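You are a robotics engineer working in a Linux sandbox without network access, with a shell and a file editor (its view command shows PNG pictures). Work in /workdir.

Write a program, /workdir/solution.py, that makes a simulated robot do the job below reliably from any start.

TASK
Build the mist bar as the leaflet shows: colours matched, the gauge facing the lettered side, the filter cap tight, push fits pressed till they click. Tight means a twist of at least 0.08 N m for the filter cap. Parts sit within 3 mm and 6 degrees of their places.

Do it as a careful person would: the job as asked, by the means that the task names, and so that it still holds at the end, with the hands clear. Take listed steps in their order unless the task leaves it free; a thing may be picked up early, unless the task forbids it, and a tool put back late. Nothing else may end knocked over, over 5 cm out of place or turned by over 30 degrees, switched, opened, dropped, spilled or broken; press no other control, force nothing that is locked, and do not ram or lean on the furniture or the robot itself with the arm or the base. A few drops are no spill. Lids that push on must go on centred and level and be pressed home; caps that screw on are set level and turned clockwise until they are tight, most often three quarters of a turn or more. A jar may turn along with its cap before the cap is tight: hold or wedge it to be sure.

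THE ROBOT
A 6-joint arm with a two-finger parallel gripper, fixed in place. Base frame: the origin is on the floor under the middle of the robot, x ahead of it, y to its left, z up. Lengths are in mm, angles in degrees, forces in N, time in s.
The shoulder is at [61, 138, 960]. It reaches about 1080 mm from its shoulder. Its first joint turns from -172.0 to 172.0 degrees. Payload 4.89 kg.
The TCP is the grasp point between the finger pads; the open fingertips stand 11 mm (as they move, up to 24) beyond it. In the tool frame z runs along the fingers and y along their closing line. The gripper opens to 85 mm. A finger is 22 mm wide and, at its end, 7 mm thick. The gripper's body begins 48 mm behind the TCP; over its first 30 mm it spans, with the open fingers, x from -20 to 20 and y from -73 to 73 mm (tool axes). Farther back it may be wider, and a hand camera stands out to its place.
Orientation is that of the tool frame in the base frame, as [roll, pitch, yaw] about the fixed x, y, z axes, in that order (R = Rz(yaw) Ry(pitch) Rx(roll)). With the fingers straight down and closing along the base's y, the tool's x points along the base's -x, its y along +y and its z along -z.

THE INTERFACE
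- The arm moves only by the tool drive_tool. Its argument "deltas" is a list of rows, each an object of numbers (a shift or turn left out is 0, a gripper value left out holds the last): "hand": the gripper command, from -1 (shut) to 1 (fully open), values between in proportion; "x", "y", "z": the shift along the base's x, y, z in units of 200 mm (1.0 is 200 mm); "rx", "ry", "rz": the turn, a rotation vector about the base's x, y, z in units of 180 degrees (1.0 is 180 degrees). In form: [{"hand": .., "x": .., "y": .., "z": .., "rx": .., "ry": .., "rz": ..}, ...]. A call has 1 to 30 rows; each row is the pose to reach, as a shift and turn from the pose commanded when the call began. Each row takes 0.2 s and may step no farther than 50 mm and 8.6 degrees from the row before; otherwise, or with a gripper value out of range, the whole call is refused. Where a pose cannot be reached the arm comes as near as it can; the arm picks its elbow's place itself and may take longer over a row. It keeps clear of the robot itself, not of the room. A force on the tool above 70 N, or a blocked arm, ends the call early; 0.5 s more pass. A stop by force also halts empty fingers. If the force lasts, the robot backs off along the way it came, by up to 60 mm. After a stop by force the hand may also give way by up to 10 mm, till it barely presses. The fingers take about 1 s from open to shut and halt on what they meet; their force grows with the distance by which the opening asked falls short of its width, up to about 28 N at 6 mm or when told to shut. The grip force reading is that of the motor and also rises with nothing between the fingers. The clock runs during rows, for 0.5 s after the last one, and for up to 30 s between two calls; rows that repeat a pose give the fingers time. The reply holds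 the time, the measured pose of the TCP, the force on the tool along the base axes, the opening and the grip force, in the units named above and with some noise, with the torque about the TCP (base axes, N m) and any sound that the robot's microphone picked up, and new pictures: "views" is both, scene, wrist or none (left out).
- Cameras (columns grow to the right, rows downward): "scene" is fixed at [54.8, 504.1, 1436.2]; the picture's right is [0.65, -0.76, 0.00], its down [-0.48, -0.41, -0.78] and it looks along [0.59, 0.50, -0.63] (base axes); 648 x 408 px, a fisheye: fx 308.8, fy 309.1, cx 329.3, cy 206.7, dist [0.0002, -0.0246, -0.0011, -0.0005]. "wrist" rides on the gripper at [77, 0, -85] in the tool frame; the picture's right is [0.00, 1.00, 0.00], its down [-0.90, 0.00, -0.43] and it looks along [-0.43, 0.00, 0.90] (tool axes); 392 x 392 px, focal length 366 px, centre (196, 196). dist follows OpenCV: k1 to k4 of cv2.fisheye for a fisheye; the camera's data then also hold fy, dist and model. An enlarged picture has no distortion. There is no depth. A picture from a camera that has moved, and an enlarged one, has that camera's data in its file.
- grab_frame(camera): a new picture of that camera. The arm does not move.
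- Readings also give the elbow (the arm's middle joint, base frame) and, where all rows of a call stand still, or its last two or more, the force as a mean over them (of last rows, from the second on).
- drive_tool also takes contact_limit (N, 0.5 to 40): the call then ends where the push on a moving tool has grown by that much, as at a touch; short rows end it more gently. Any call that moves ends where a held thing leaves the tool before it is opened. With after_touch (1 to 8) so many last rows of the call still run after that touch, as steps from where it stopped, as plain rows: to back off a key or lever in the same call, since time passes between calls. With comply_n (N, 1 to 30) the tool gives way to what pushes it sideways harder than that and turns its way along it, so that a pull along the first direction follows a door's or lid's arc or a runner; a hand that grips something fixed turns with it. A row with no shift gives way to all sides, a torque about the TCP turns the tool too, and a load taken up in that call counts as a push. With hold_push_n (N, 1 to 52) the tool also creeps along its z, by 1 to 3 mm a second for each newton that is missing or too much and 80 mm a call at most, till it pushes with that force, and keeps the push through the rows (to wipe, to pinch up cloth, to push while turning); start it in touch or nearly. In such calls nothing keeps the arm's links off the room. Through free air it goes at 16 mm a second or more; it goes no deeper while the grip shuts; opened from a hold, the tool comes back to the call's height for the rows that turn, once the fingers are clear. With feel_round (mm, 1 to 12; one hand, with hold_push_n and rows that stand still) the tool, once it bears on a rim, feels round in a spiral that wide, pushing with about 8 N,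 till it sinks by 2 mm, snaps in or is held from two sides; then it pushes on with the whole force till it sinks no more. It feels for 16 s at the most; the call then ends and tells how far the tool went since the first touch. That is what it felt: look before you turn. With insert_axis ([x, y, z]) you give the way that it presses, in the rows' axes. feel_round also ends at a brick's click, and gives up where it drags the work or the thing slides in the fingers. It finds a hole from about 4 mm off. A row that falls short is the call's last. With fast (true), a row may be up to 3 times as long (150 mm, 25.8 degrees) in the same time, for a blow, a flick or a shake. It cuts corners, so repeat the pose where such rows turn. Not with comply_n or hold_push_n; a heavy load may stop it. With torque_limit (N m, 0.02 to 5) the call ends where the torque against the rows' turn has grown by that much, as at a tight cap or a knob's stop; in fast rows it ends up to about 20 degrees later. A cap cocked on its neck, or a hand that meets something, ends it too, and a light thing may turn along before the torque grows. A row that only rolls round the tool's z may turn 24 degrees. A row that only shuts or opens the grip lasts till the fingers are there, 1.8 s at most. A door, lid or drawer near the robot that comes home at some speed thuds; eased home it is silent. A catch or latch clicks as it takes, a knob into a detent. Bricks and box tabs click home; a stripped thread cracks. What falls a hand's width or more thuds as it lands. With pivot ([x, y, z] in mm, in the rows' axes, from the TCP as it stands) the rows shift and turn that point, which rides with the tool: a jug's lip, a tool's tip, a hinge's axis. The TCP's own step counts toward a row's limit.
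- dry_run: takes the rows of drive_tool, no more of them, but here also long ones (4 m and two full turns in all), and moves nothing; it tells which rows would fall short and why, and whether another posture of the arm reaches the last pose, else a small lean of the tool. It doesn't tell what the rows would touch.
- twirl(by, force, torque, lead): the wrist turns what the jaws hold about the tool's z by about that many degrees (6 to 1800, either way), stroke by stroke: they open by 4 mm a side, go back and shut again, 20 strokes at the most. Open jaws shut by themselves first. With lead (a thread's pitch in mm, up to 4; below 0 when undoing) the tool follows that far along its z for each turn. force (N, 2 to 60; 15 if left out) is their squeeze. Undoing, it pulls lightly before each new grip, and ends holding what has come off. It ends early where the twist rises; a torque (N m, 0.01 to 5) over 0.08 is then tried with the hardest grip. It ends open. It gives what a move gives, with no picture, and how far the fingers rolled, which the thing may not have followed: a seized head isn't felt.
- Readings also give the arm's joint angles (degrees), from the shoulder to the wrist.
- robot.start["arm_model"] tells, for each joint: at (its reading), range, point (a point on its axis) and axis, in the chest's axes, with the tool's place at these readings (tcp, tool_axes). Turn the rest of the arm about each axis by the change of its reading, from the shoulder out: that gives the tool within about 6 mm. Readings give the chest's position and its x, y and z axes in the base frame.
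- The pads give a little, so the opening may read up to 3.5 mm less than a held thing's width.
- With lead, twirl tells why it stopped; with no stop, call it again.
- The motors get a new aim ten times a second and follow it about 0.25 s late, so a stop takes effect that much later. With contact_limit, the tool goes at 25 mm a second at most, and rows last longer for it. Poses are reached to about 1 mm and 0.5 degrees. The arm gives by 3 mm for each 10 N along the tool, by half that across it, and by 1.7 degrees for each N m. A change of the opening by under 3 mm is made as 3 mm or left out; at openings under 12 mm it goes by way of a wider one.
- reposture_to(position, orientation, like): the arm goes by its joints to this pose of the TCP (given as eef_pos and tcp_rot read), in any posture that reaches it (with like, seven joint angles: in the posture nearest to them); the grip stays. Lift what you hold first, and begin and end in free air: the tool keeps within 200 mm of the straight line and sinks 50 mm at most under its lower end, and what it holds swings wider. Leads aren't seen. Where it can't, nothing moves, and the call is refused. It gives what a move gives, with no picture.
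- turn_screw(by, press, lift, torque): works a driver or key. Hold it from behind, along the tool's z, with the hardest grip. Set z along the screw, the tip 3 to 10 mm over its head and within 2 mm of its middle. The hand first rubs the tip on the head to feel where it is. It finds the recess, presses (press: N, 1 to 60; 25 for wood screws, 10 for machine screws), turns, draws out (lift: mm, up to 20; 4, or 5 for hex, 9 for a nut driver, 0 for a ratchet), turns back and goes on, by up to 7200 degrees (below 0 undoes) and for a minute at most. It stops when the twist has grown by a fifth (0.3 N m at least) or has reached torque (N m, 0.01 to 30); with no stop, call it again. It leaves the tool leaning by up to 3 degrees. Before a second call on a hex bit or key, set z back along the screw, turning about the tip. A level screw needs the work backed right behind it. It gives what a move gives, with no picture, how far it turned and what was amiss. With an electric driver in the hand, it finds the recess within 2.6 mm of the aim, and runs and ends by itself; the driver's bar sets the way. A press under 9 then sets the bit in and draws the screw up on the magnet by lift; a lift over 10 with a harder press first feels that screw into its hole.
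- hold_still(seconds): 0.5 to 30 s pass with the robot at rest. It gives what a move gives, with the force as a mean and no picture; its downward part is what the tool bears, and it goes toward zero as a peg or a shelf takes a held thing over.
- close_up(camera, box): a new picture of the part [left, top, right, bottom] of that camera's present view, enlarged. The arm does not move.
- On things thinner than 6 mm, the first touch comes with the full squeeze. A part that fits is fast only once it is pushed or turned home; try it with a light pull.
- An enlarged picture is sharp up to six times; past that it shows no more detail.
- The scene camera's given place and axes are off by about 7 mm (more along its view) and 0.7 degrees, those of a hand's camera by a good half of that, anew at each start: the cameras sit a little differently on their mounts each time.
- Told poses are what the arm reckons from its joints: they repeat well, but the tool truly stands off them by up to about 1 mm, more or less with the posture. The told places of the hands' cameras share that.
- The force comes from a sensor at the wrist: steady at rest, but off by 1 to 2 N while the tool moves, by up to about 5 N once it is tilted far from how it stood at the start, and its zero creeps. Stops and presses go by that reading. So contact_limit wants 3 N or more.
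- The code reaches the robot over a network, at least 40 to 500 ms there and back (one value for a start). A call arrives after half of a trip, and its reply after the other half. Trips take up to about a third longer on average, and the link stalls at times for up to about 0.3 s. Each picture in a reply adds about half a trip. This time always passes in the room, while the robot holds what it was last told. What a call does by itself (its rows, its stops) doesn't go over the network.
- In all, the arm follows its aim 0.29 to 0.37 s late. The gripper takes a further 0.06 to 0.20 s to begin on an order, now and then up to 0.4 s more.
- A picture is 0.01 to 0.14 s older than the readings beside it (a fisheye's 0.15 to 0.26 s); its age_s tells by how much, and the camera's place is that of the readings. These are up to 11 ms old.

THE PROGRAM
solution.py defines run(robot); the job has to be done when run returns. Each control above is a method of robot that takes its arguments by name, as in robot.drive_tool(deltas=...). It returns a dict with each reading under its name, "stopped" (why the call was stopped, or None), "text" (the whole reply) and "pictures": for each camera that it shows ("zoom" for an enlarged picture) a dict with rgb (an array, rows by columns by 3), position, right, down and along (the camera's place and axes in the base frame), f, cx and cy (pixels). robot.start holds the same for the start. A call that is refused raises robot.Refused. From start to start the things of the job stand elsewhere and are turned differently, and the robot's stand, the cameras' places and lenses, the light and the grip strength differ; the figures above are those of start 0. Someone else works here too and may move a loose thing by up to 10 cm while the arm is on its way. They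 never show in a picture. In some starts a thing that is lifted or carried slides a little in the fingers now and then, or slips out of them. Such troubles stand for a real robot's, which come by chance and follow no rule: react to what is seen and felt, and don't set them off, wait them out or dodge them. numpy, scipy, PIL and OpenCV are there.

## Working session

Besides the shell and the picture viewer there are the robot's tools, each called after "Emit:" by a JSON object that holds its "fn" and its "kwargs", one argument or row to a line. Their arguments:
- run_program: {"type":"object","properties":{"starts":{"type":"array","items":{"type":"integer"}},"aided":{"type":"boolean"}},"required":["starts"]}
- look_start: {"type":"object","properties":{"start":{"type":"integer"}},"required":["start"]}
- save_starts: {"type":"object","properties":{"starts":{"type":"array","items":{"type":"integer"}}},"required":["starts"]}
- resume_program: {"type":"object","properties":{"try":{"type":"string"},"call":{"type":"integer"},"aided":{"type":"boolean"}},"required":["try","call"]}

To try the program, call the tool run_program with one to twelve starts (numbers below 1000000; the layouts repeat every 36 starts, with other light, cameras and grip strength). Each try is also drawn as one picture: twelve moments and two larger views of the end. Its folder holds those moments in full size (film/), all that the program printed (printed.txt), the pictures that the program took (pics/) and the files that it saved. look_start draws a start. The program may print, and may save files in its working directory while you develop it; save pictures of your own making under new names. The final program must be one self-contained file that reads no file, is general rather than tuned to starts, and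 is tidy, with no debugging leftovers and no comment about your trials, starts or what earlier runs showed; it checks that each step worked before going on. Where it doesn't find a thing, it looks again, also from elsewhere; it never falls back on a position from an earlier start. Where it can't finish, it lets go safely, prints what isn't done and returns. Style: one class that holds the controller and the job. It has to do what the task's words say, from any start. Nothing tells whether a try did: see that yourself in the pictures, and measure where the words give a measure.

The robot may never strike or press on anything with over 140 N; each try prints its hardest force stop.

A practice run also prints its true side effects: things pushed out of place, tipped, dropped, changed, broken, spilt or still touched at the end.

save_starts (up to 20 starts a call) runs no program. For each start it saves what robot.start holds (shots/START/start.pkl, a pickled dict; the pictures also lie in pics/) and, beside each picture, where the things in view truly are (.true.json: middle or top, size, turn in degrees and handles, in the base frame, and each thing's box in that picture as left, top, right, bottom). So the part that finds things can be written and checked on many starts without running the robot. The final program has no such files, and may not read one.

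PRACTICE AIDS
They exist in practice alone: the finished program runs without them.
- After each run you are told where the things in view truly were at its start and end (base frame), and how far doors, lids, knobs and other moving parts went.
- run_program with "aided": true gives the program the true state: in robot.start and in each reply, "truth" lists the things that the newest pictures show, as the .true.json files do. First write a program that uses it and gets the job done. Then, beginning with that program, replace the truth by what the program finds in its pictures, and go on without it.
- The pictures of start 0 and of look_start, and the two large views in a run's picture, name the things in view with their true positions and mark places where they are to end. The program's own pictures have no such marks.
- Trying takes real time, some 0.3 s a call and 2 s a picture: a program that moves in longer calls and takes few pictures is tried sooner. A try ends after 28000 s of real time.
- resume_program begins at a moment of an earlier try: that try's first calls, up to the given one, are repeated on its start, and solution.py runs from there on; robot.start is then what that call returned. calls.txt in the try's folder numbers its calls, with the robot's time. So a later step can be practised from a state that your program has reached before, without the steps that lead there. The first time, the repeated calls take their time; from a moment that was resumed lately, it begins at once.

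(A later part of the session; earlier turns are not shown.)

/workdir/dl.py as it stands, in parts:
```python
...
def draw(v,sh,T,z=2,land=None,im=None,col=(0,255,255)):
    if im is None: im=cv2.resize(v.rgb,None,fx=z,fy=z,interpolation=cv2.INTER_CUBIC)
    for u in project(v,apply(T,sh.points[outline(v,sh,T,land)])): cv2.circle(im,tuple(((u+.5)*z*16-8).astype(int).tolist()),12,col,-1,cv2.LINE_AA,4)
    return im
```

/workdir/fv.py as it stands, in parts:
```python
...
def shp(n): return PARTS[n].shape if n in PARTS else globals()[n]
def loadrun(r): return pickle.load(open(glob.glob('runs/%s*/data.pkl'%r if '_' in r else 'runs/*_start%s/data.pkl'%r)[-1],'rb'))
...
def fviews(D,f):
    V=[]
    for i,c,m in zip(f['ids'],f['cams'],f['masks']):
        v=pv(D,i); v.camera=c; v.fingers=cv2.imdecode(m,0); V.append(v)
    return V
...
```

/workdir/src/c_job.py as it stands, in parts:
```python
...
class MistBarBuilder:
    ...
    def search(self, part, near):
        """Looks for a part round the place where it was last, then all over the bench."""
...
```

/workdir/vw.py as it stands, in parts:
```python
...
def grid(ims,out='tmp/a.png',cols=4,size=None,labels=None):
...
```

```bash
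cd /workdir && sed -n 260,510p src/c_job.py; cat src/dev_log.py
```

```text
    # ------------------------------------------------------------ handling

    def plan(self, part, mishaps):
        """The part's next move.  After mishaps the choice of grasp is varied."""
        return plan_move(part, self.loose[part.name], self.manifold @ part.seat, self.board, self.things([part.name]),
                         self.sockets, lambda count: self.dice.uniform(0, 0.7 * mishaps, count))

    def clear_of(self, thing, T, tool, margin):
        """The tool pose, raised till the hand is above the thing."""
        lowest = apply(tool, hand_points(self.opening))[:, 2].min()
        return raised(tool, max(apply(T, thing.points)[:, 2].max() + margin - lowest, 20))

    def has_room(self, tool):
        return reachable(tool) and headroom(self.land(), 'exact', tool, hand_points(self.held.width)) > -1

    def force(self):
        return np.array(self.reply['contact_force']) - self.zero

    def tare(self):
        self.drive([self.tool()] * 3)
        self.zero = np.array(self.reply['contact_force'])

    def lower(self, goal, tries=1):
        """Goes down to the goal or to a touch, and tells how far above the goal it ended."""
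        for _ in range(tries):
            before = self.tool()[2, 3]
            if self.move(goal, 5, contact_limit=4) or not goal[2, 3] + 1 < self.tool()[2, 3] < before - 1.5:
                break
        return self.tool()[2, 3] - goal[2, 3]

    def holding(self):
        return self.reply['finger_gap'] > 4 and 'left the tool' not in (self.reply['stopped'] or '')

    def let_go(self, opening):
        """Opens the fingers and draws them up clear of the part.  Tells where the part was last."""
        thing, T = self.held.shape, self.tool() @ self.held.pose
        self.held = None
        self.set_opening(opening)
        self.move(self.clear_of(thing, T, self.tool(), 12), 12)
        return apply(T, thing.centre)

    def pick(self, part, plan, standard):
        """Checks from close above that the part is still there, grips it and lifts it."""
        T, self.opening = self.loose[part.name], plan.start.opening
        goal = plan.start.pose @ plan.grasp.pose
        self.travel(self.clear_of(part.shape, T, goal, 10))
        centre = apply(T, part.shape.centre)
        view = self.picture(centre, part.shape.radius + 15)
        del self.loose[part.name]
        found = fit([view], part.shape, T, (2, 2, 0.1, 0.1, 0.1, 5), (4, 3, 2, 1.5, 1, 0.7), self.land())
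        if found.quality < standard or length(apply(found.pose, part.shape.centre) - centre) > 6:
            return False
        goal = found.pose @ inverse(T) @ goal
        self.move(self.clear_of(part.shape, found.pose, goal, 8))
        short = self.lower(goal, 3)
        if self.reply['stopped']:
            self.move(raised(self.tool(), 1.0))
        self.held = Record(shape=part.shape, width=plan.grasp.width,
                           pose=inverse(self.tool()) @ goal @ inverse(plan.grasp.pose))
        if short < 2.5:
            self.set_opening(0)
            if -4.5 < self.reply['finger_gap'] - plan.grasp.width < 3:
                lifted = raised(self.tool(), 32)
                if any(self.holding() and self.move(lifted, 5, contact_limit=4) for _ in range(2)):
                    return True
                if self.holding():
                    self.lower(goal)
        self.let_go(plan.start.opening)
        return False

    def measure_held(self):
        """Corrects the part's pose in the fingers, where it may have slid or swung."""
        tool, thing = self.tool(), self.held.shape
        view = self.picture(apply(tool @ self.held.pose, thing.centre), thing.radius + 14)
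        view.camera = inverse(tool) @ view.camera
        found = fit([view], thing, self.held.pose, (1.5, 0.5, 1.5, 1, 3, 1), (4, 3, 2, 1.5, 1, 0.7, 0.5))
        if found.quality < 0.6:
            pads = shift(z=fingertip(self.held.width) - 6)
            slips = [shift(x, 0, z) @ pads @ turn(y=swing) @ inverse(pads)
                     for x, z, swing in product((-5, 0, 5), (-2, 4, 10), (-30, -15, 0, 15, 30))]
            other = max((fit([view], thing, slip @ self.held.pose, (3, 0.5, 3, 1, 8, 1), (4, 3, 2, 1.5, 1, 0.7, 0.5))
                         for slip in slips), key=lambda other: other.quality * other.shown)
            found = other if other.quality > found.quality + 0.1 else found
        if found.quality > 0.35:
            self.held.pose = found.pose

    def aim(self, part, place):
        """Carries the part over its place on the manifold and measures both.  Gives the tool pose that joins them."""
        mouth = part.entry - part.short
        for _ in range(2):
            self.travel(raised(self.manifold @ place @ inverse(self.held.pose), mouth + 12))
            if not self.holding():
                return None
            self.measure_held()
            if self.track_manifold([self.wide_view()]):
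                break
            self.find_manifold()
        goal = self.manifold @ place @ inverse(self.held.pose)
        if not self.has_room(goal):
            return None
        if length(rotation_between(self.tool(), goal)) > 6 or length((self.tool() - goal)[:2, 3]) > 6:
            self.travel(raised(goal, mouth + 12))
            self.measure_held()
            goal = self.manifold @ place @ inverse(self.held.pose)
        self.move(raised(goal, mouth + 3), 6)
        return goal if self.holding() else None

    def nudge(self, down):
        """One short step down, giving way to what pushes sideways."""
        side = np.clip(0.1 * self.force()[:2], -0.8, 0.8)
        self.drive([shift(*side, -down) @ self.tool()] * 3)

    def ease_in(self, goal, push):
        """Steps down till the goal is reached, the push is, or a click is heard.  Tells how far is left."""
        for _ in range(24):
            left = self.tool()[2, 3] - goal[2, 3]
            if self.clicked or left < 0.3 or self.force()[2] > push or not self.holding():
                break
            self.nudge(min(left + 0.3, 2.0))
        return left

    def ease_off(self):
        for _ in range(6):
            if self.force()[2] > 3:
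                self.nudge(-0.3 * self.force()[2])

    def insert(self, part, goal, press):
        """Feels the part into its seat, and with `press` pushes it home.  False if it doesn't go in."""
        self.tare()
        self.clicked, mouth = False, part.entry - part.short
        self.lower(goal)
        left = self.ease_in(goal, 8)
        if abs(left - mouth) < 3.5 and self.holding() and not self.clicked:
            self.drive([self.tool()] * 2, hold_push_n=10, feel_round=4, insert_axis=[0, 0, -1])
            left = self.ease_in(goal, 16)
        entered = self.clicked or left < mouth - 3.5
        if press and entered:
            self.ease_in(raised(goal, -5), 34)
        self.ease_off()
        return entered

    def fit_in(self, part, plan):
        """Puts the held part into its place on the manifold, aiming anew where it meets the rim."""
        place = inverse(self.manifold) @ plan.end.pose
        for _ in range(3):
            goal = self.aim(part, place)
            if goal is None:
                break
            if self.insert(part, goal, plan.final and part.joint == 'push'):
                return True
        return False

    def lay_down(self, place, grasp):
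        """Sets the held part down at a place on the bench.  False if it has left the fingers on the way."""
        self.travel(raised(place @ grasp.pose, 25))
        if self.holding():
            self.measure_held()
            goal = place @ inverse(self.held.pose)
            goal = goal if self.has_room(goal) else place @ grasp.pose
            self.move(raised(goal, 18), 6)
            self.lower(raised(goal, -3), 2)
        return self.holding()

    def tighten(self):
        """Takes the cap from straight above and turns it till the twist rises."""
        top = self.manifold @ shift(FILTER_X, 0, 13 + fingertip(36))
        tools = np.array([top @ turn(z=spin) @ DOWN for spin in range(0, 360, 15)])
        tools = tools[reachable(tools)]
        if not len(tools):
            return False
        goal, self.opening = tools[abs(arm(tools)[0][:, 5]).argmin()], 52.0
        self.travel(raised(goal, 35))
        tight = False
        if self.lower(goal, 3) < 3:
            self.set_opening(0)
            tight = self.reply['finger_gap'] > 30 and any(
                'rose to the torque' in self.note(self.robot.twirl(by=720, force=20, torque=0.2, lead=2))['text']
                for _ in range(5))
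        self.set_opening(56)
        self.move(raised(self.tool(), 40), 12)
        return tight

    def seen_at_seat(self, part, fast):
        """Looks whether the part is at its seat.  If it is there but not fast, it counts as loose."""
        views = self.look_at_manifold(apply(part.seat, part.shape.centre))
        seat = self.manifold @ part.seat
        fits = [fit(views, part.shape, raised(seat, height), (1.5, 1.5, 3, 3, 3, 8), (4, 3, 2, 1.5, 1, 0.7), self.land())
                for height in (0, 6)]
        found = max(fits, key=lambda found: found.quality)
        miss = length(apply(found.pose, part.shape.centre) - apply(seat, part.shape.centre))
        if found.quality > 0.35 and fast and miss < 3:
            self.mounted.append(part.name)
        elif found.quality > 0.35:
            self.loose[part.name] = found.pose
        return part.name in self.mounted

    # ------------------------------------------------------------ the job

    def carry(self, part, plan):
        """Takes the held part to the plan's end, or else back.  Tells whether it got there, and where it was last."""
        arrived = self.fit_in(part, plan) if plan.on_manifold else self.lay_down(plan.end.pose, plan.grasp)
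        if arrived and not plan.final:
            self.loose[part.name] = plan.end.pose
        elif not arrived and self.holding() and self.lay_down(plan.start.pose, plan.grasp):
            self.loose[part.name] = plan.start.pose
        return arrived, self.let_go((plan.end if arrived else plan.start).opening)

    def add(self, part):
        """Brings one part to its seat and makes it fast; after a mishap it looks for the part and tries again."""
        last, mishaps = None, 0
        for _ in range(12):
            lost = part.name not in self.loose
            if lost and not self.search(part, last):
                return False
            last, plan = apply(self.loose[part.name], part.shape.centre), self.plan(part, mishaps)
            if plan is None:
                del self.loose[part.name]
            elif self.pick(part, plan, 0.3 if lost else 0.5):
                arrived, last = self.carry(part, plan)
                if arrived and not plan.final:
                    continue
                fast = part.joint == 'drop' or arrived and (self.tighten() if part.joint == 'screw' else self.clicked)
                if plan.on_manifold and self.seen_at_seat(part, fast):
                    return True
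            mishaps += 1
        return False

    def withdraw(self):
        """Sets down what may still be held and takes the hand away from the work."""
        if self.held is not None:
            self.lower(raised(self.tool(), -300), 3)
            self.let_go(self.held.width + 16)
        self.move(raised(self.tool(), 100))

    def build(self):
        try:
            if self.get_bearings():
                all(self.add(part) for part in PARTS.values())
        except self.robot.Refused as refusal:
            print('The robot refused:', refusal)
        self.withdraw()
        left = [name for name in PARTS if name not in self.mounted]
        print('Not done: ' + ', '.join(left) if left else 'The mist bar is built.')


def run(robot):
    MistBarBuilder(robot).build()


import pickle, time, traceback, sys
LOG=open('log.txt','w'); FITS=[]; B=[None]; PICS=[]
def log(*a): print('%6.1f'%B[0].reply['clock'],*a,file=LOG,flush=True)
def r1(v,n=1): return np.round(np.asarray(v,float),n).tolist()
def desc(T): return r1(np.r_[T[:3,3],np.degrees(np.arctan2(T[1,0],T[0,0])),angle(T[:3,2],UP)])
def shapename(s):
    return next((n for n,p in PARTS.items() if p.shape is s),None) or next(n for n,v in globals().items() if v is s)
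_mv=make_view
def make_view(picture,mount,gap):
    v=_mv(picture,mount,gap); d={k:x for k,x in picture.items() if k!='rgb'}; d['png']=cv2.imencode('.png',np.asarray(picture['rgb']))[1]; d['gap']=gap; d['tag']=B[0].reply['clock']; d['mount']=mount
    v.id=len(PICS); PICS.append(d); return v
_fit=fit
def fit(views,thing,start,leeway,reaches,land=None,mount=None):
    f=_fit(views,thing,start,leeway,reaches,land,mount); fr=sys._getframe(1); who=fr.f_code.co_name
    while who.startswith('<'): fr=fr.f_back; who=fr.f_code.co_name
    if who!='recognise':
        FITS.append(dict(who=who,ids=[v.id for v in views],cams=[v.camera.copy() for v in views],masks=[cv2.imencode('.png',v.fingers)[1] for v in views],thing=shapename(thing),start=start,pose=f.pose,q=f.quality,leeway=leeway,reaches=reaches,clock=B[0].reply['clock'],things=[(shapename(s),T) for s,T in B[0].things()] if land is not None else None,board=B[0].board))
        log('  fit#%d'%(len(FITS)-1),who,shapename(thing),'q%.2f'%f.quality,'shown %d'%f.shown,'d',r1(apply(f.pose,thing.centre)-apply(start,thing.centre)),'rot',r1(rotation_between(start,f.pose)))
    return f
_rec=recognise
def recognise(views,part,point,bench,land,things):
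    f=_rec(views,part,point,bench,land,things)
    log('  rec',part.name,'q%.2f c%.2f m%d'%(f.quality,f.cover,f.merit),r1(apply(f.pose,part.shape.centre)),'tilt %d'%angle(f.pose[:3,2],UP),'pics',[v.id for v in views]); return f
class Spy:
    def __init__(s,r): s.r=r; s.start=r.start; s.Refused=r.Refused; s.n=0
    def __getattr__(s,n):
        def call(**k):
            s.n+=1; reply=getattr(s.r,n)(**k); t=reply['text']
            odd=[l for l in t.splitlines() if l.startswith(('heard','stopped')) or 'out of reach' in l or 'felt' in l or 'rolled' in l]
            if odd or 'feel_round' in k: log('    call',s.n,n,'|'.join(odd)[:300] if 'feel_round' not in k else t[-400:].replace('\n','|'),'F',r1(reply['contact_force']),'gap',reply['finger_gap'])
            return reply
        return call
def wrap(name,show=lambda s,a,r:r):
    f=getattr(MistBarBuilder,name)
    def g(s,*a,**k):
        r=f(s,*a,**k)
        try: log('[%d]'%s.robot.n,name,*[x.name for x in a if hasattr(x,'name')],show(s,a,r))
        except Exception as e: log(name,'logerr',e)
        return r
    setattr(MistBarBuilder,name,g)
def showplan(s,a,p):
    if p is None: return None
    tl=[angle((e.pose@p.grasp.pose)[:3,2],-UP) for e in (p.start,p.end)]
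    return 'tilt %d>%d w%.0f cost%.1f/%.1f open %d,%d %s'%(*tl,p.grasp.width,p.grasp.cost,p.cost,p.start.opening,p.end.opening,'final' if p.final else 'port' if p.on_manifold else 'halt %s'%desc(p.end.pose))
STATES={}
def snap(s,a,r):
    STATES[s.robot.n]={k:(dict(v) if isinstance(v,dict) else list(v) if isinstance(v,list) else v) for k,v in vars(s).items() if k in('opening','mount','board','bench','manifold','loose','mounted','sockets')}
    dump(); return r
def dump(): pickle.dump(dict(pics=PICS,fits=FITS,states=STATES),open('data.pkl','wb'))
for n in ('find_bench','search','pick','tighten','seen_at_seat','find_manifold','insert','fit_in','lay_down'): wrap(n)
wrap('add',snap); wrap('get_bearings',lambda s,a,r:(snap(s,a,r),[p.name for p in s.missing()]))
wrap('calibrate',lambda s,a,r:(r,desc(s.manifold),r1(s.mount[:3,3]),r1(rotation_between(np.eye(4),s.mount),2)))
wrap('plan',showplan); wrap('lower',lambda s,a,r:(r1(r),'F',r1(s.force()),'gap',s.reply['finger_gap']))
wrap('nudge',lambda s,a,r:('z',r1(s.reply['eef_pos']),'F',r1(s.force())))
wrap('ease_in',lambda s,a,r:r1(r)); wrap('carry',lambda s,a,r:(r[0],'left at',r1(apply(inverse(s.manifold),r[1]))))
wrap('has_room')
def run(robot):
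    b=B[0]=MistBarBuilder(Spy(robot)); t0=time.process_time()
    try:
        if RESUME:
            b.robot.start=dict(robot.start,pictures={'wrist':dict(f=RESUME[2],cx=196,cy=196,rgb=np.zeros((392,392,3)))})
            vars(b).update(pickle.load(open(RESUME[0],'rb'))['states'][RESUME[1]]); b.robot.n=RESUME[1]
            b.get_bearings=lambda:True; _add=b.add; b.add=lambda p: p.name in b.mounted or _add(p)
        b.build()
    except Exception: traceback.print_exc(); log(traceback.format_exc())
    log('end cpu %.0f'%(time.process_time()-t0)); dump()
RESUME=None
```

View /workdir/start0/pics/000_scene.png

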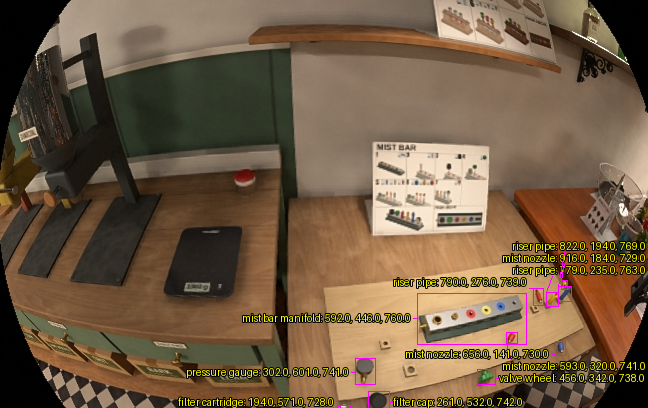

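```bash
cd /workdir && cat fv.py; cat st.py; cat lg.sh; cat dl.py; ls runs | tail -20
```

```text
# fv.py RUN:fit,fit ... : draw logged fits
exec(open('/workdir/dl.py').read())
def shp(n): return PARTS[n].shape if n in PARTS else globals()[n]
def loadrun(r): return pickle.load(open(glob.glob('runs/%s*/data.pkl'%r if '_' in r else 'runs/*_start%s/data.pkl'%r)[-1],'rb'))
def pv(D,i): d=D['pics'][i]; return vw(d,d['mount'])
def fviews(D,f):
    V=[]
    for i,c,m in zip(f['ids'],f['cams'],f['masks']):
        v=pv(D,i); v.camera=c; v.fingers=cv2.imdecode(m,0); V.append(v)
    return V
def fland(f): return None if f['things'] is None else terrain(f['board'],[(shp(n),T) for n,T in f['things']])
if __name__=='__main__':
    ims=[];lab=[]
    for a in sys.argv[2:]:
        r,ks=a.split(':'); D=loadrun(r)
        for k in ks.split(','):
            if k[0]=='p': ims.append(cv2.resize(pv(D,int(k[1:])).rgb,None,fx=2,fy=2)); lab.append(r[-3:]+' '+k); continue
            f=D['fits'][int(k)]
            for v in fviews(D,f): ims.append(draw(v,shp(f['thing']),f['pose'],2,fland(f))); lab.append('%s #%s %s q%.2f'%(r[-3:],k,f['who'],f['q']))
    size=int(sys.argv[1]); grid(ims,cols=min(len(ims),1800//size),size=size,labels=lab)
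# st.py RUNPREFIX : statistics of a batch
import sys,glob,re,numpy as np,collections
Q=collections.defaultdict(list); SN=collections.defaultdict(list)
for f in sorted(glob.glob('runs/%s_*/log.txt'%sys.argv[1])):
    L=open(f).read().splitlines(); ev=[]; t=None; part=None; fmax=0; cnt=collections.Counter()
    for l in L:
        w=l.split()
        m=re.search(r'\] plan (.*?) (tilt|None)',l)
        if m: part=m.group(1); tl=l.split('tilt ')[-1].split(' cost')[0]; cnt['plan']+=1; sp=part.split()[0][0]+part.split()[-1][:3]
        m=re.search(r'fit#(\d+) (\w+) .* q([\d.]+) shown (\d+) d (\[.*?\]) rot (\[.*?\])',l)
        if m:
            k,who,q,d,r=int(m.group(1)),m.group(2),float(m.group(3)),np.array(eval(m.group(5))),np.array(eval(m.group(6)))
            if who=='measure_held' and w[0]==t: continue
            t=w[0]; Q[who].append(q)
            if who=='measure_held' and (q<0.62 or np.linalg.norm(d)>2.5 or abs(r).max()>3.5): ev.append('held#%d %s %s q%.2f d%.1f r%.0f'%(k,sp,tl,q,np.linalg.norm(d),abs(r).max()))
            if who=='pick' and q<0.7: ev.append('pick#%d %s q%.2f'%(k,sp,q))
        if 'nudge' in l: fmax=max(fmax,eval(l.split("'F', ")[1][:-1])[2])
        if '] insert' in l: SN[part.split()[-1]].append(round(fmax)); fmax=0
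        if 'went since' in l: ev.append('feel '+sp)
        if 'left the tool' in l: ev.append('SLIP@%s %s'%(w[0],sp))
        if 'thud' in l: ev.append('thud@'+w[0])
        if 'out of reach' in l: ev.append('reach@'+w[0])
        if re.search(r'\] (search|find_manifold|has_room False)',l) or re.search(r'\] (insert|pick|lay_down|tighten|seen_at_seat).* False',l): ev.append(w[0]+' '+w[2]+' '+w[-1])
    print(f[9:17].strip('/'),L[-1].split()[0],L[-1].split()[-1],'plans',cnt['plan'],'|','; '.join(ev[:int(sys.argv[2]) if len(sys.argv)>2 else 12]))
for k,v in Q.items(): print(k,np.percentile(v,[0,5,15,50,95]).round(2))
for k,v in SN.items(): print(k,sorted(v))
# lg.sh RUN FROMPATTERN [TO] : compact log
sed -n "/$2/,/${3:-ZZZZ}/p" runs/$1/log.txt | grep -v 'nudge\|force on the tool changed\|has_room True' | awk '/measure_held/{if($1==t){n++; next} t=$1} {if(n)print "   (+" n " fits)"; n=0; print}' | tr -d ',' | sed 's/ \+/ /g; s/-0\.0/0/g; s/\b0\.0\b/0/g; s/\[[^]]*\]|moment.*\(the tool went[^|]*\).*/FEEL \1/; s/MANIFOLD_TOP //; s/shown /s/' | cut -c1-130
import pickle,glob,time,sys,os,re
from vw import grid
exec(''.join(open('/workdir/src/'+f).read() for f in ('a_base.py','b_vision.py','b2_plan.py','c_job.py')))
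def desc(T): return np.r_[T[:3,3],np.degrees(np.arctan2(T[1,0],T[0,0]))].round(1).tolist()
def loadd(path):
    D=pickle.load(open(path,'rb')); D['start']=int(re.findall(r'start(\d+)',path)[0]); return D
def vw(d,mount): 
    v=make_view(dict(d,rgb=cv2.imdecode(d['png'],1)),mount,d['gap']); v.tag=d['tag']; return v
def draw(v,sh,T,z=2,land=None,im=None,col=(0,255,255)):
    if im is None: im=cv2.resize(v.rgb,None,fx=z,fy=z,interpolation=cv2.INTER_CUBIC)
    for u in project(v,apply(T,sh.points[outline(v,sh,T,land)])): cv2.circle(im,tuple(((u+.5)*z*16-8).astype(int).tolist()),12,col,-1,cv2.LINE_AA,4)
    return im
014_start152
014_start158
015_start180
015_start181
015_start182
015_start183
015_start184
015_start185
015_start186
015_start187
015_start190
015_start198
015_start202
015_start210
016_start187
016_start43
016_start7
016_start79
017_start187
018_start187
```

```bash
cd /workdir && python - <<'E' | cut -c1-200 | head -150
import glob,re
for d in sorted(glob.glob('runs/015*')):
    if not glob.glob(d+'/log.txt'): continue
    L=open(d+'/log.txt').read().splitlines()
    prev=None; plan=None
    for l in L:
        if ' plan ' in l: plan=l.split(' plan ')[1][:50]
        m=re.search(r'fit#(\d+) measure_held (.*?) q([\d.]+) shown (\d+) d (\[.*?\]) rot (\[.*?\])',l)
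        if m:
            n=int(m[1])
            if prev is None or n!=prev+1 or l[:6]!=pt:
                dd=eval(m[5]); rr=eval(m[6])
                import numpy as np
                if float(m[3])<0.68 or np.linalg.norm(dd)>2 or np.linalg.norm(rr)>4:
                    print(d[-3:],l[:6],'#%d'%n,m[2],'q',m[3],'sh',m[4],dd,rr,'|',plan)
            prev=n; pt=l[:6]
E
```

```text
180  321.4 #11 filter cap q 0.66 sh 173 [-0.0, -0.4, -0.2] [-0.6, 0.7, -0.2] | filter cap tilt 10>15 w36 cost1.2/5.3 open 52,52 f
180  543.3 #25 red riser q 0.54 sh 107 [-1.0, 0.3, -0.3] [-0.4, -5.1, -0.6] | red riser tilt 37>51 w15 cost2.9/9.5 open 31,31 fi
181  336.1 #11 filter cap q 0.67 sh 177 [-0.1, 0.1, 0.0] [-0.1, 1.1, -0.1] | filter cap tilt 9>14 w36 cost1.2/5.3 open 52,52 fi
181  726.8 #41 blue riser q 0.51 sh 151 [1.8, 0.0, -0.2] [-0.0, -2.5, -0.1] | blue riser tilt 70>20 w15 cost2.1/18.6 open 31,31 
181  754.7 #88 blue riser q 0.53 sh 161 [-1.2, -0.3, 0.2] [-0.2, 0.0, 0.3] | blue riser tilt 37>52 w15 cost2.6/9.2 open 31,31 f
181  814.1 #139 blue riser q 0.61 sh 150 [0.7, 0.2, -0.2] [-0.4, -0.0, -0.0] | blue riser tilt 0>0 w15 cost1.9/6.3 open 31,31 fin
181  873.8 #145 blue riser q 0.46 sh 137 [1.9, 0.2, -1.9] [0.8, 5.8, 0.2] | blue riser tilt 14>14 w15 cost1.6/6.5 open 31,31 f
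181  944.4 #196 blue riser q 0.61 sh 150 [-0.5, -0.3, 1.0] [-1.0, 0.1, 0.2] | blue riser tilt 15>15 w15 cost1.6/6.1 open 31,31 f
181 1007.5 #202 blue riser q 0.60 sh 154 [-0.3, -0.2, 1.3] [-0.9, -0.2, 0.2] | blue riser tilt 15>15 w15 cost1.6/5.9 open 31,31 f
181 1073.1 #253 blue riser q 0.53 sh 141 [0.3, -0.0, 0.0] [-0.8, -0.5, -0.0] | blue riser tilt 0>0 w15 cost1.6/6.8 open 31,31 fin
181 1136.3 #304 blue riser q 0.55 sh 150 [0.5, -0.1, 0.6] [-0.6, -0.5, -0.0] | blue riser tilt 0>0 w15 cost2.2/6.4 open 31,31 fin
181 1200.7 #355 blue riser q 0.66 sh 144 [0.4, -0.2, -0.4] [-0.5, -0.8, -0.0] | blue riser tilt 0>0 w15 cost2.2/6.3 open 31,31 fin
181 1261.3 #361 blue riser q 0.56 sh 156 [-0.1, -0.4, 0.2] [-1.2, -0.8, 0.0] | blue riser tilt 0>0 w15 cost1.9/6.1 open 31,31 fin
181 1324.8 #412 blue riser q 0.64 sh 156 [0.3, 0.1, 0.2] [-0.7, -0.6, -0.0] | blue riser tilt 0>0 w15 cost1.9/6.5 open 31,31 fin
182  548.2 #25 red riser q 0.78 sh 150 [0.5, -1.2, 1.6] [-0.3, -0.7, 0.1] | red riser tilt 59>30 w15 cost2.7/9.5 open 31,31 fi
182  649.7 #37 blue riser q 0.50 sh 149 [0.4, -0.6, 2.2] [-0.4, 3.0, 0.0] | blue riser tilt 15>14 w15 cost1.6/5.9 open 31,31 f
182  653.9 #84 blue riser q 0.59 sh 181 [0.2, 0.0, -0.4] [0.1, -0.2, 0.1] | blue riser tilt 15>14 w15 cost1.6/5.9 open 31,31 f
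184  881.7 #56 red nozzle q 0.81 sh 116 [-1.2, -0.6, 2.3] [-0.1, -2.0, 0.1] | blue nozzle tilt 30>60 w19 cost2.4/9.5 open 35,35 
184  993.4 #65 gauge q 0.66 sh 67 [-0.5, 0.1, -0.3] [0.2, -5.3, 0.5] | gauge tilt 0>0 w18 cost1.4/5.8 open 34,34 final
185  914.4 #53 red nozzle q 0.32 sh 93 [-0.1, -0.1, 2.3] [0.0, 7.3, 0.0] | blue nozzle tilt 0>0 w19 cost2.0/14.8 open 35,35 h
185 1042.8 #107 gauge q 0.75 sh 175 [-2.3, 1.3, 2.3] [-5.6, -0.1, 4.6] | gauge tilt 57>45 w40 cost2.2/17.0 open 56,56 port
186  363.3 #11 filter cap q 0.62 sh 147 [-0.6, 0.2, -0.2] [-0.1, 0.5, -0.0] | filter cap tilt 0>0 w36 cost1.1/5.1 open 52,52 fin
186  515.8 #17 valve wheel q 0.49 sh 126 [-0.1, -0.4, -0.7] [-1.7, -0.4, 2.6] | valve wheel tilt 0>0 w37 cost1.8/5.8 open 53,53 fi
186  731.8 #82 blue riser q 0.54 sh 146 [0.2, 0.0, 2.5] [-0.4, 3.6, -0.2] | blue riser tilt 14>14 w15 cost1.6/5.9 open 31,31 f
186 1126.5 #159 gauge q 0.85 sh 184 [-0.8, -1.4, 2.9] [0.1, 1.7, 0.3] | gauge tilt 29>59 w40 cost1.8/13.9 open 56,56 port
186 1183.8 #162 gauge q 0.20 sh 99 [0.4, -0.3, 0.9] [-0.9, -0.3, -0.2] | gauge tilt 0>0 w18 cost1.4/5.8 open 34,34 final
186 1261.5 #214 gauge q 0.54 sh 80 [-1.1, -0.4, 1.2] [-0.3, -1.6, -0.9] | gauge tilt 0>0 w18 cost1.4/5.6 open 34,34 final
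186 1312.8 #265 gauge q 0.61 sh 87 [-1.6, 0.1, 0.3] [-0.1, -1.9, -0.1] | gauge tilt 0>0 w18 cost1.4/5.5 open 34,34 final
186 1360.5 #271 gauge q 0.57 sh 78 [0.6, 0.2, 3.9] [-0.1, -1.9, -0.1] | gauge tilt 15>14 w18 cost1.4/5.7 open 34,34 final
186 1365.8 #318 gauge q 0.65 sh 108 [-1.9, -0.3, 0.5] [-0.4, -3.7, -1.4] | gauge tilt 15>14 w18 cost1.4/5.7 open 34,34 final
186 1417.2 #323 gauge q 0.64 sh 77 [-1.7, -0.5, 1.3] [-0.7, -2.9, -0.6] | gauge tilt 3>0 w18 cost1.4/5.5 open 34,34 final
186 1514.8 #335 gauge q 0.51 sh 119 [1.4, -0.3, 0.7] [-1.4, 9.4, -1.3] | gauge tilt 1>0 w18 cost1.5/5.6 open 34,34 final
186 1520.1 #382 gauge q 0.55 sh 113 [-0.3, 0.0, -0.1] [0.9, -1.9, 0.7] | gauge tilt 1>0 w18 cost1.5/5.6 open 34,34 final
186 1616.2 #438 gauge q 0.20 sh 94 [-2.3, -0.2, 0.4] [-0.7, 1.8, 0.3] | gauge tilt 0>0 w18 cost1.4/5.6 open 34,34 final
186 1685.3 #489 gauge q 0.55 sh 93 [-1.0, -0.4, 1.4] [-0.5, -1.6, -0.5] | gauge tilt 0>0 w18 cost1.6/5.7 open 34,34 final
186 1740.1 #540 gauge q 0.67 sh 74 [-1.4, -0.4, 0.8] [-0.3, -3.5, -1.1] | gauge tilt 0>0 w18 cost1.4/5.7 open 34,34 final
187  349.2 #11 filter cap q 0.67 sh 164 [0.6, 0.5, -0.0] [-0.1, 1.0, 0.0] | filter cap tilt 0>0 w36 cost1.1/5.1 open 52,52 fin
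187  738.7 #38 blue riser q 0.62 sh 134 [0.6, 0.0, 1.4] [-0.5, 2.9, -0.1] | blue riser tilt 14>14 w15 cost1.6/6.1 open 31,31 f
190  557.5 #22 valve wheel q 0.85 sh 177 [0.1, -0.0, -0.7] [-1.5, -4.0, 0.2] | valve wheel tilt 15>14 w37 cost2.1/6.4 open 53,53 
190  824.3 #43 blue riser q 0.55 sh 144 [0.4, -0.1, 2.8] [-0.1, 4.6, 0.0] | blue riser tilt 14>14 w15 cost1.6/5.9 open 31,31 f
190  829.1 #90 blue riser q 0.34 sh 159 [0.8, -2.0, 1.0] [0.2, -1.4, 0.1] | blue riser tilt 14>14 w15 cost1.6/5.9 open 31,31 f
190  968.3 #146 red nozzle q 0.75 sh 95 [-2.8, 0.5, 0.8] [0.2, -6.9, 0.3] | red nozzle tilt 30>60 w19 cost2.4/9.5 open 35,35 f
190 1032.9 #153 red nozzle q 0.80 sh 118 [-2.2, -0.9, 1.6] [-0.2, -3.0, 0.3] | yellow nozzle tilt 30>60 w19 cost2.4/8.9 open 35,3
210 1291.7 #69 gauge q 0.55 sh 133 [1.4, 0.1, -0.4] [0.5, 10.4, -0.0] | gauge tilt 15>15 w18 cost1.4/5.6 open 34,34 final
210 1299.0 #116 gauge q 0.58 sh 139 [0.9, 0.4, -0.4] [-0.6, 7.7, -0.0] | gauge tilt 15>15 w18 cost1.4/5.6 open 34,34 final
210 1355.4 #166 gauge q 0.65 sh 131 [0.2, -0.0, 0.5] [-0.7, 2.3, -0.1] | gauge tilt 15>15 w18 cost1.6/6.0 open 34,34 final
```

```bash
cd /workdir && cat > heldv.py <<'E'
# heldv.py SIZE RUN:fit,... : nominal (start) pose in magenta and the fit in cyan
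exec(open('/workdir/fv.py').read().split("if __name__")[0])
ims=[];lab=[]
for a in sys.argv[2:]:
    r,ks=a.split(':'); D=loadrun(r)
    for k in ks.split(','):
        f=D['fits'][int(k)]
        v=fviews(D,f)[0]; im=draw(v,shp(f['thing']),f['start'],2,None,None,(255,0,255))
        ims.append(im); lab.append('%s #%s %s q%.2f'%(r[-3:],k,f['who'],f['q']))
size=int(sys.argv[1]); grid(ims,cols=min(len(ims),1800//size),size=size,labels=lab)
E
python heldv.py 450 015_start180:25 015_start182:37,84 015_start185:53 015_start186:17,82,162,214 015_start190:43,90 015_start210:69,116
```

```text
(no output)
```

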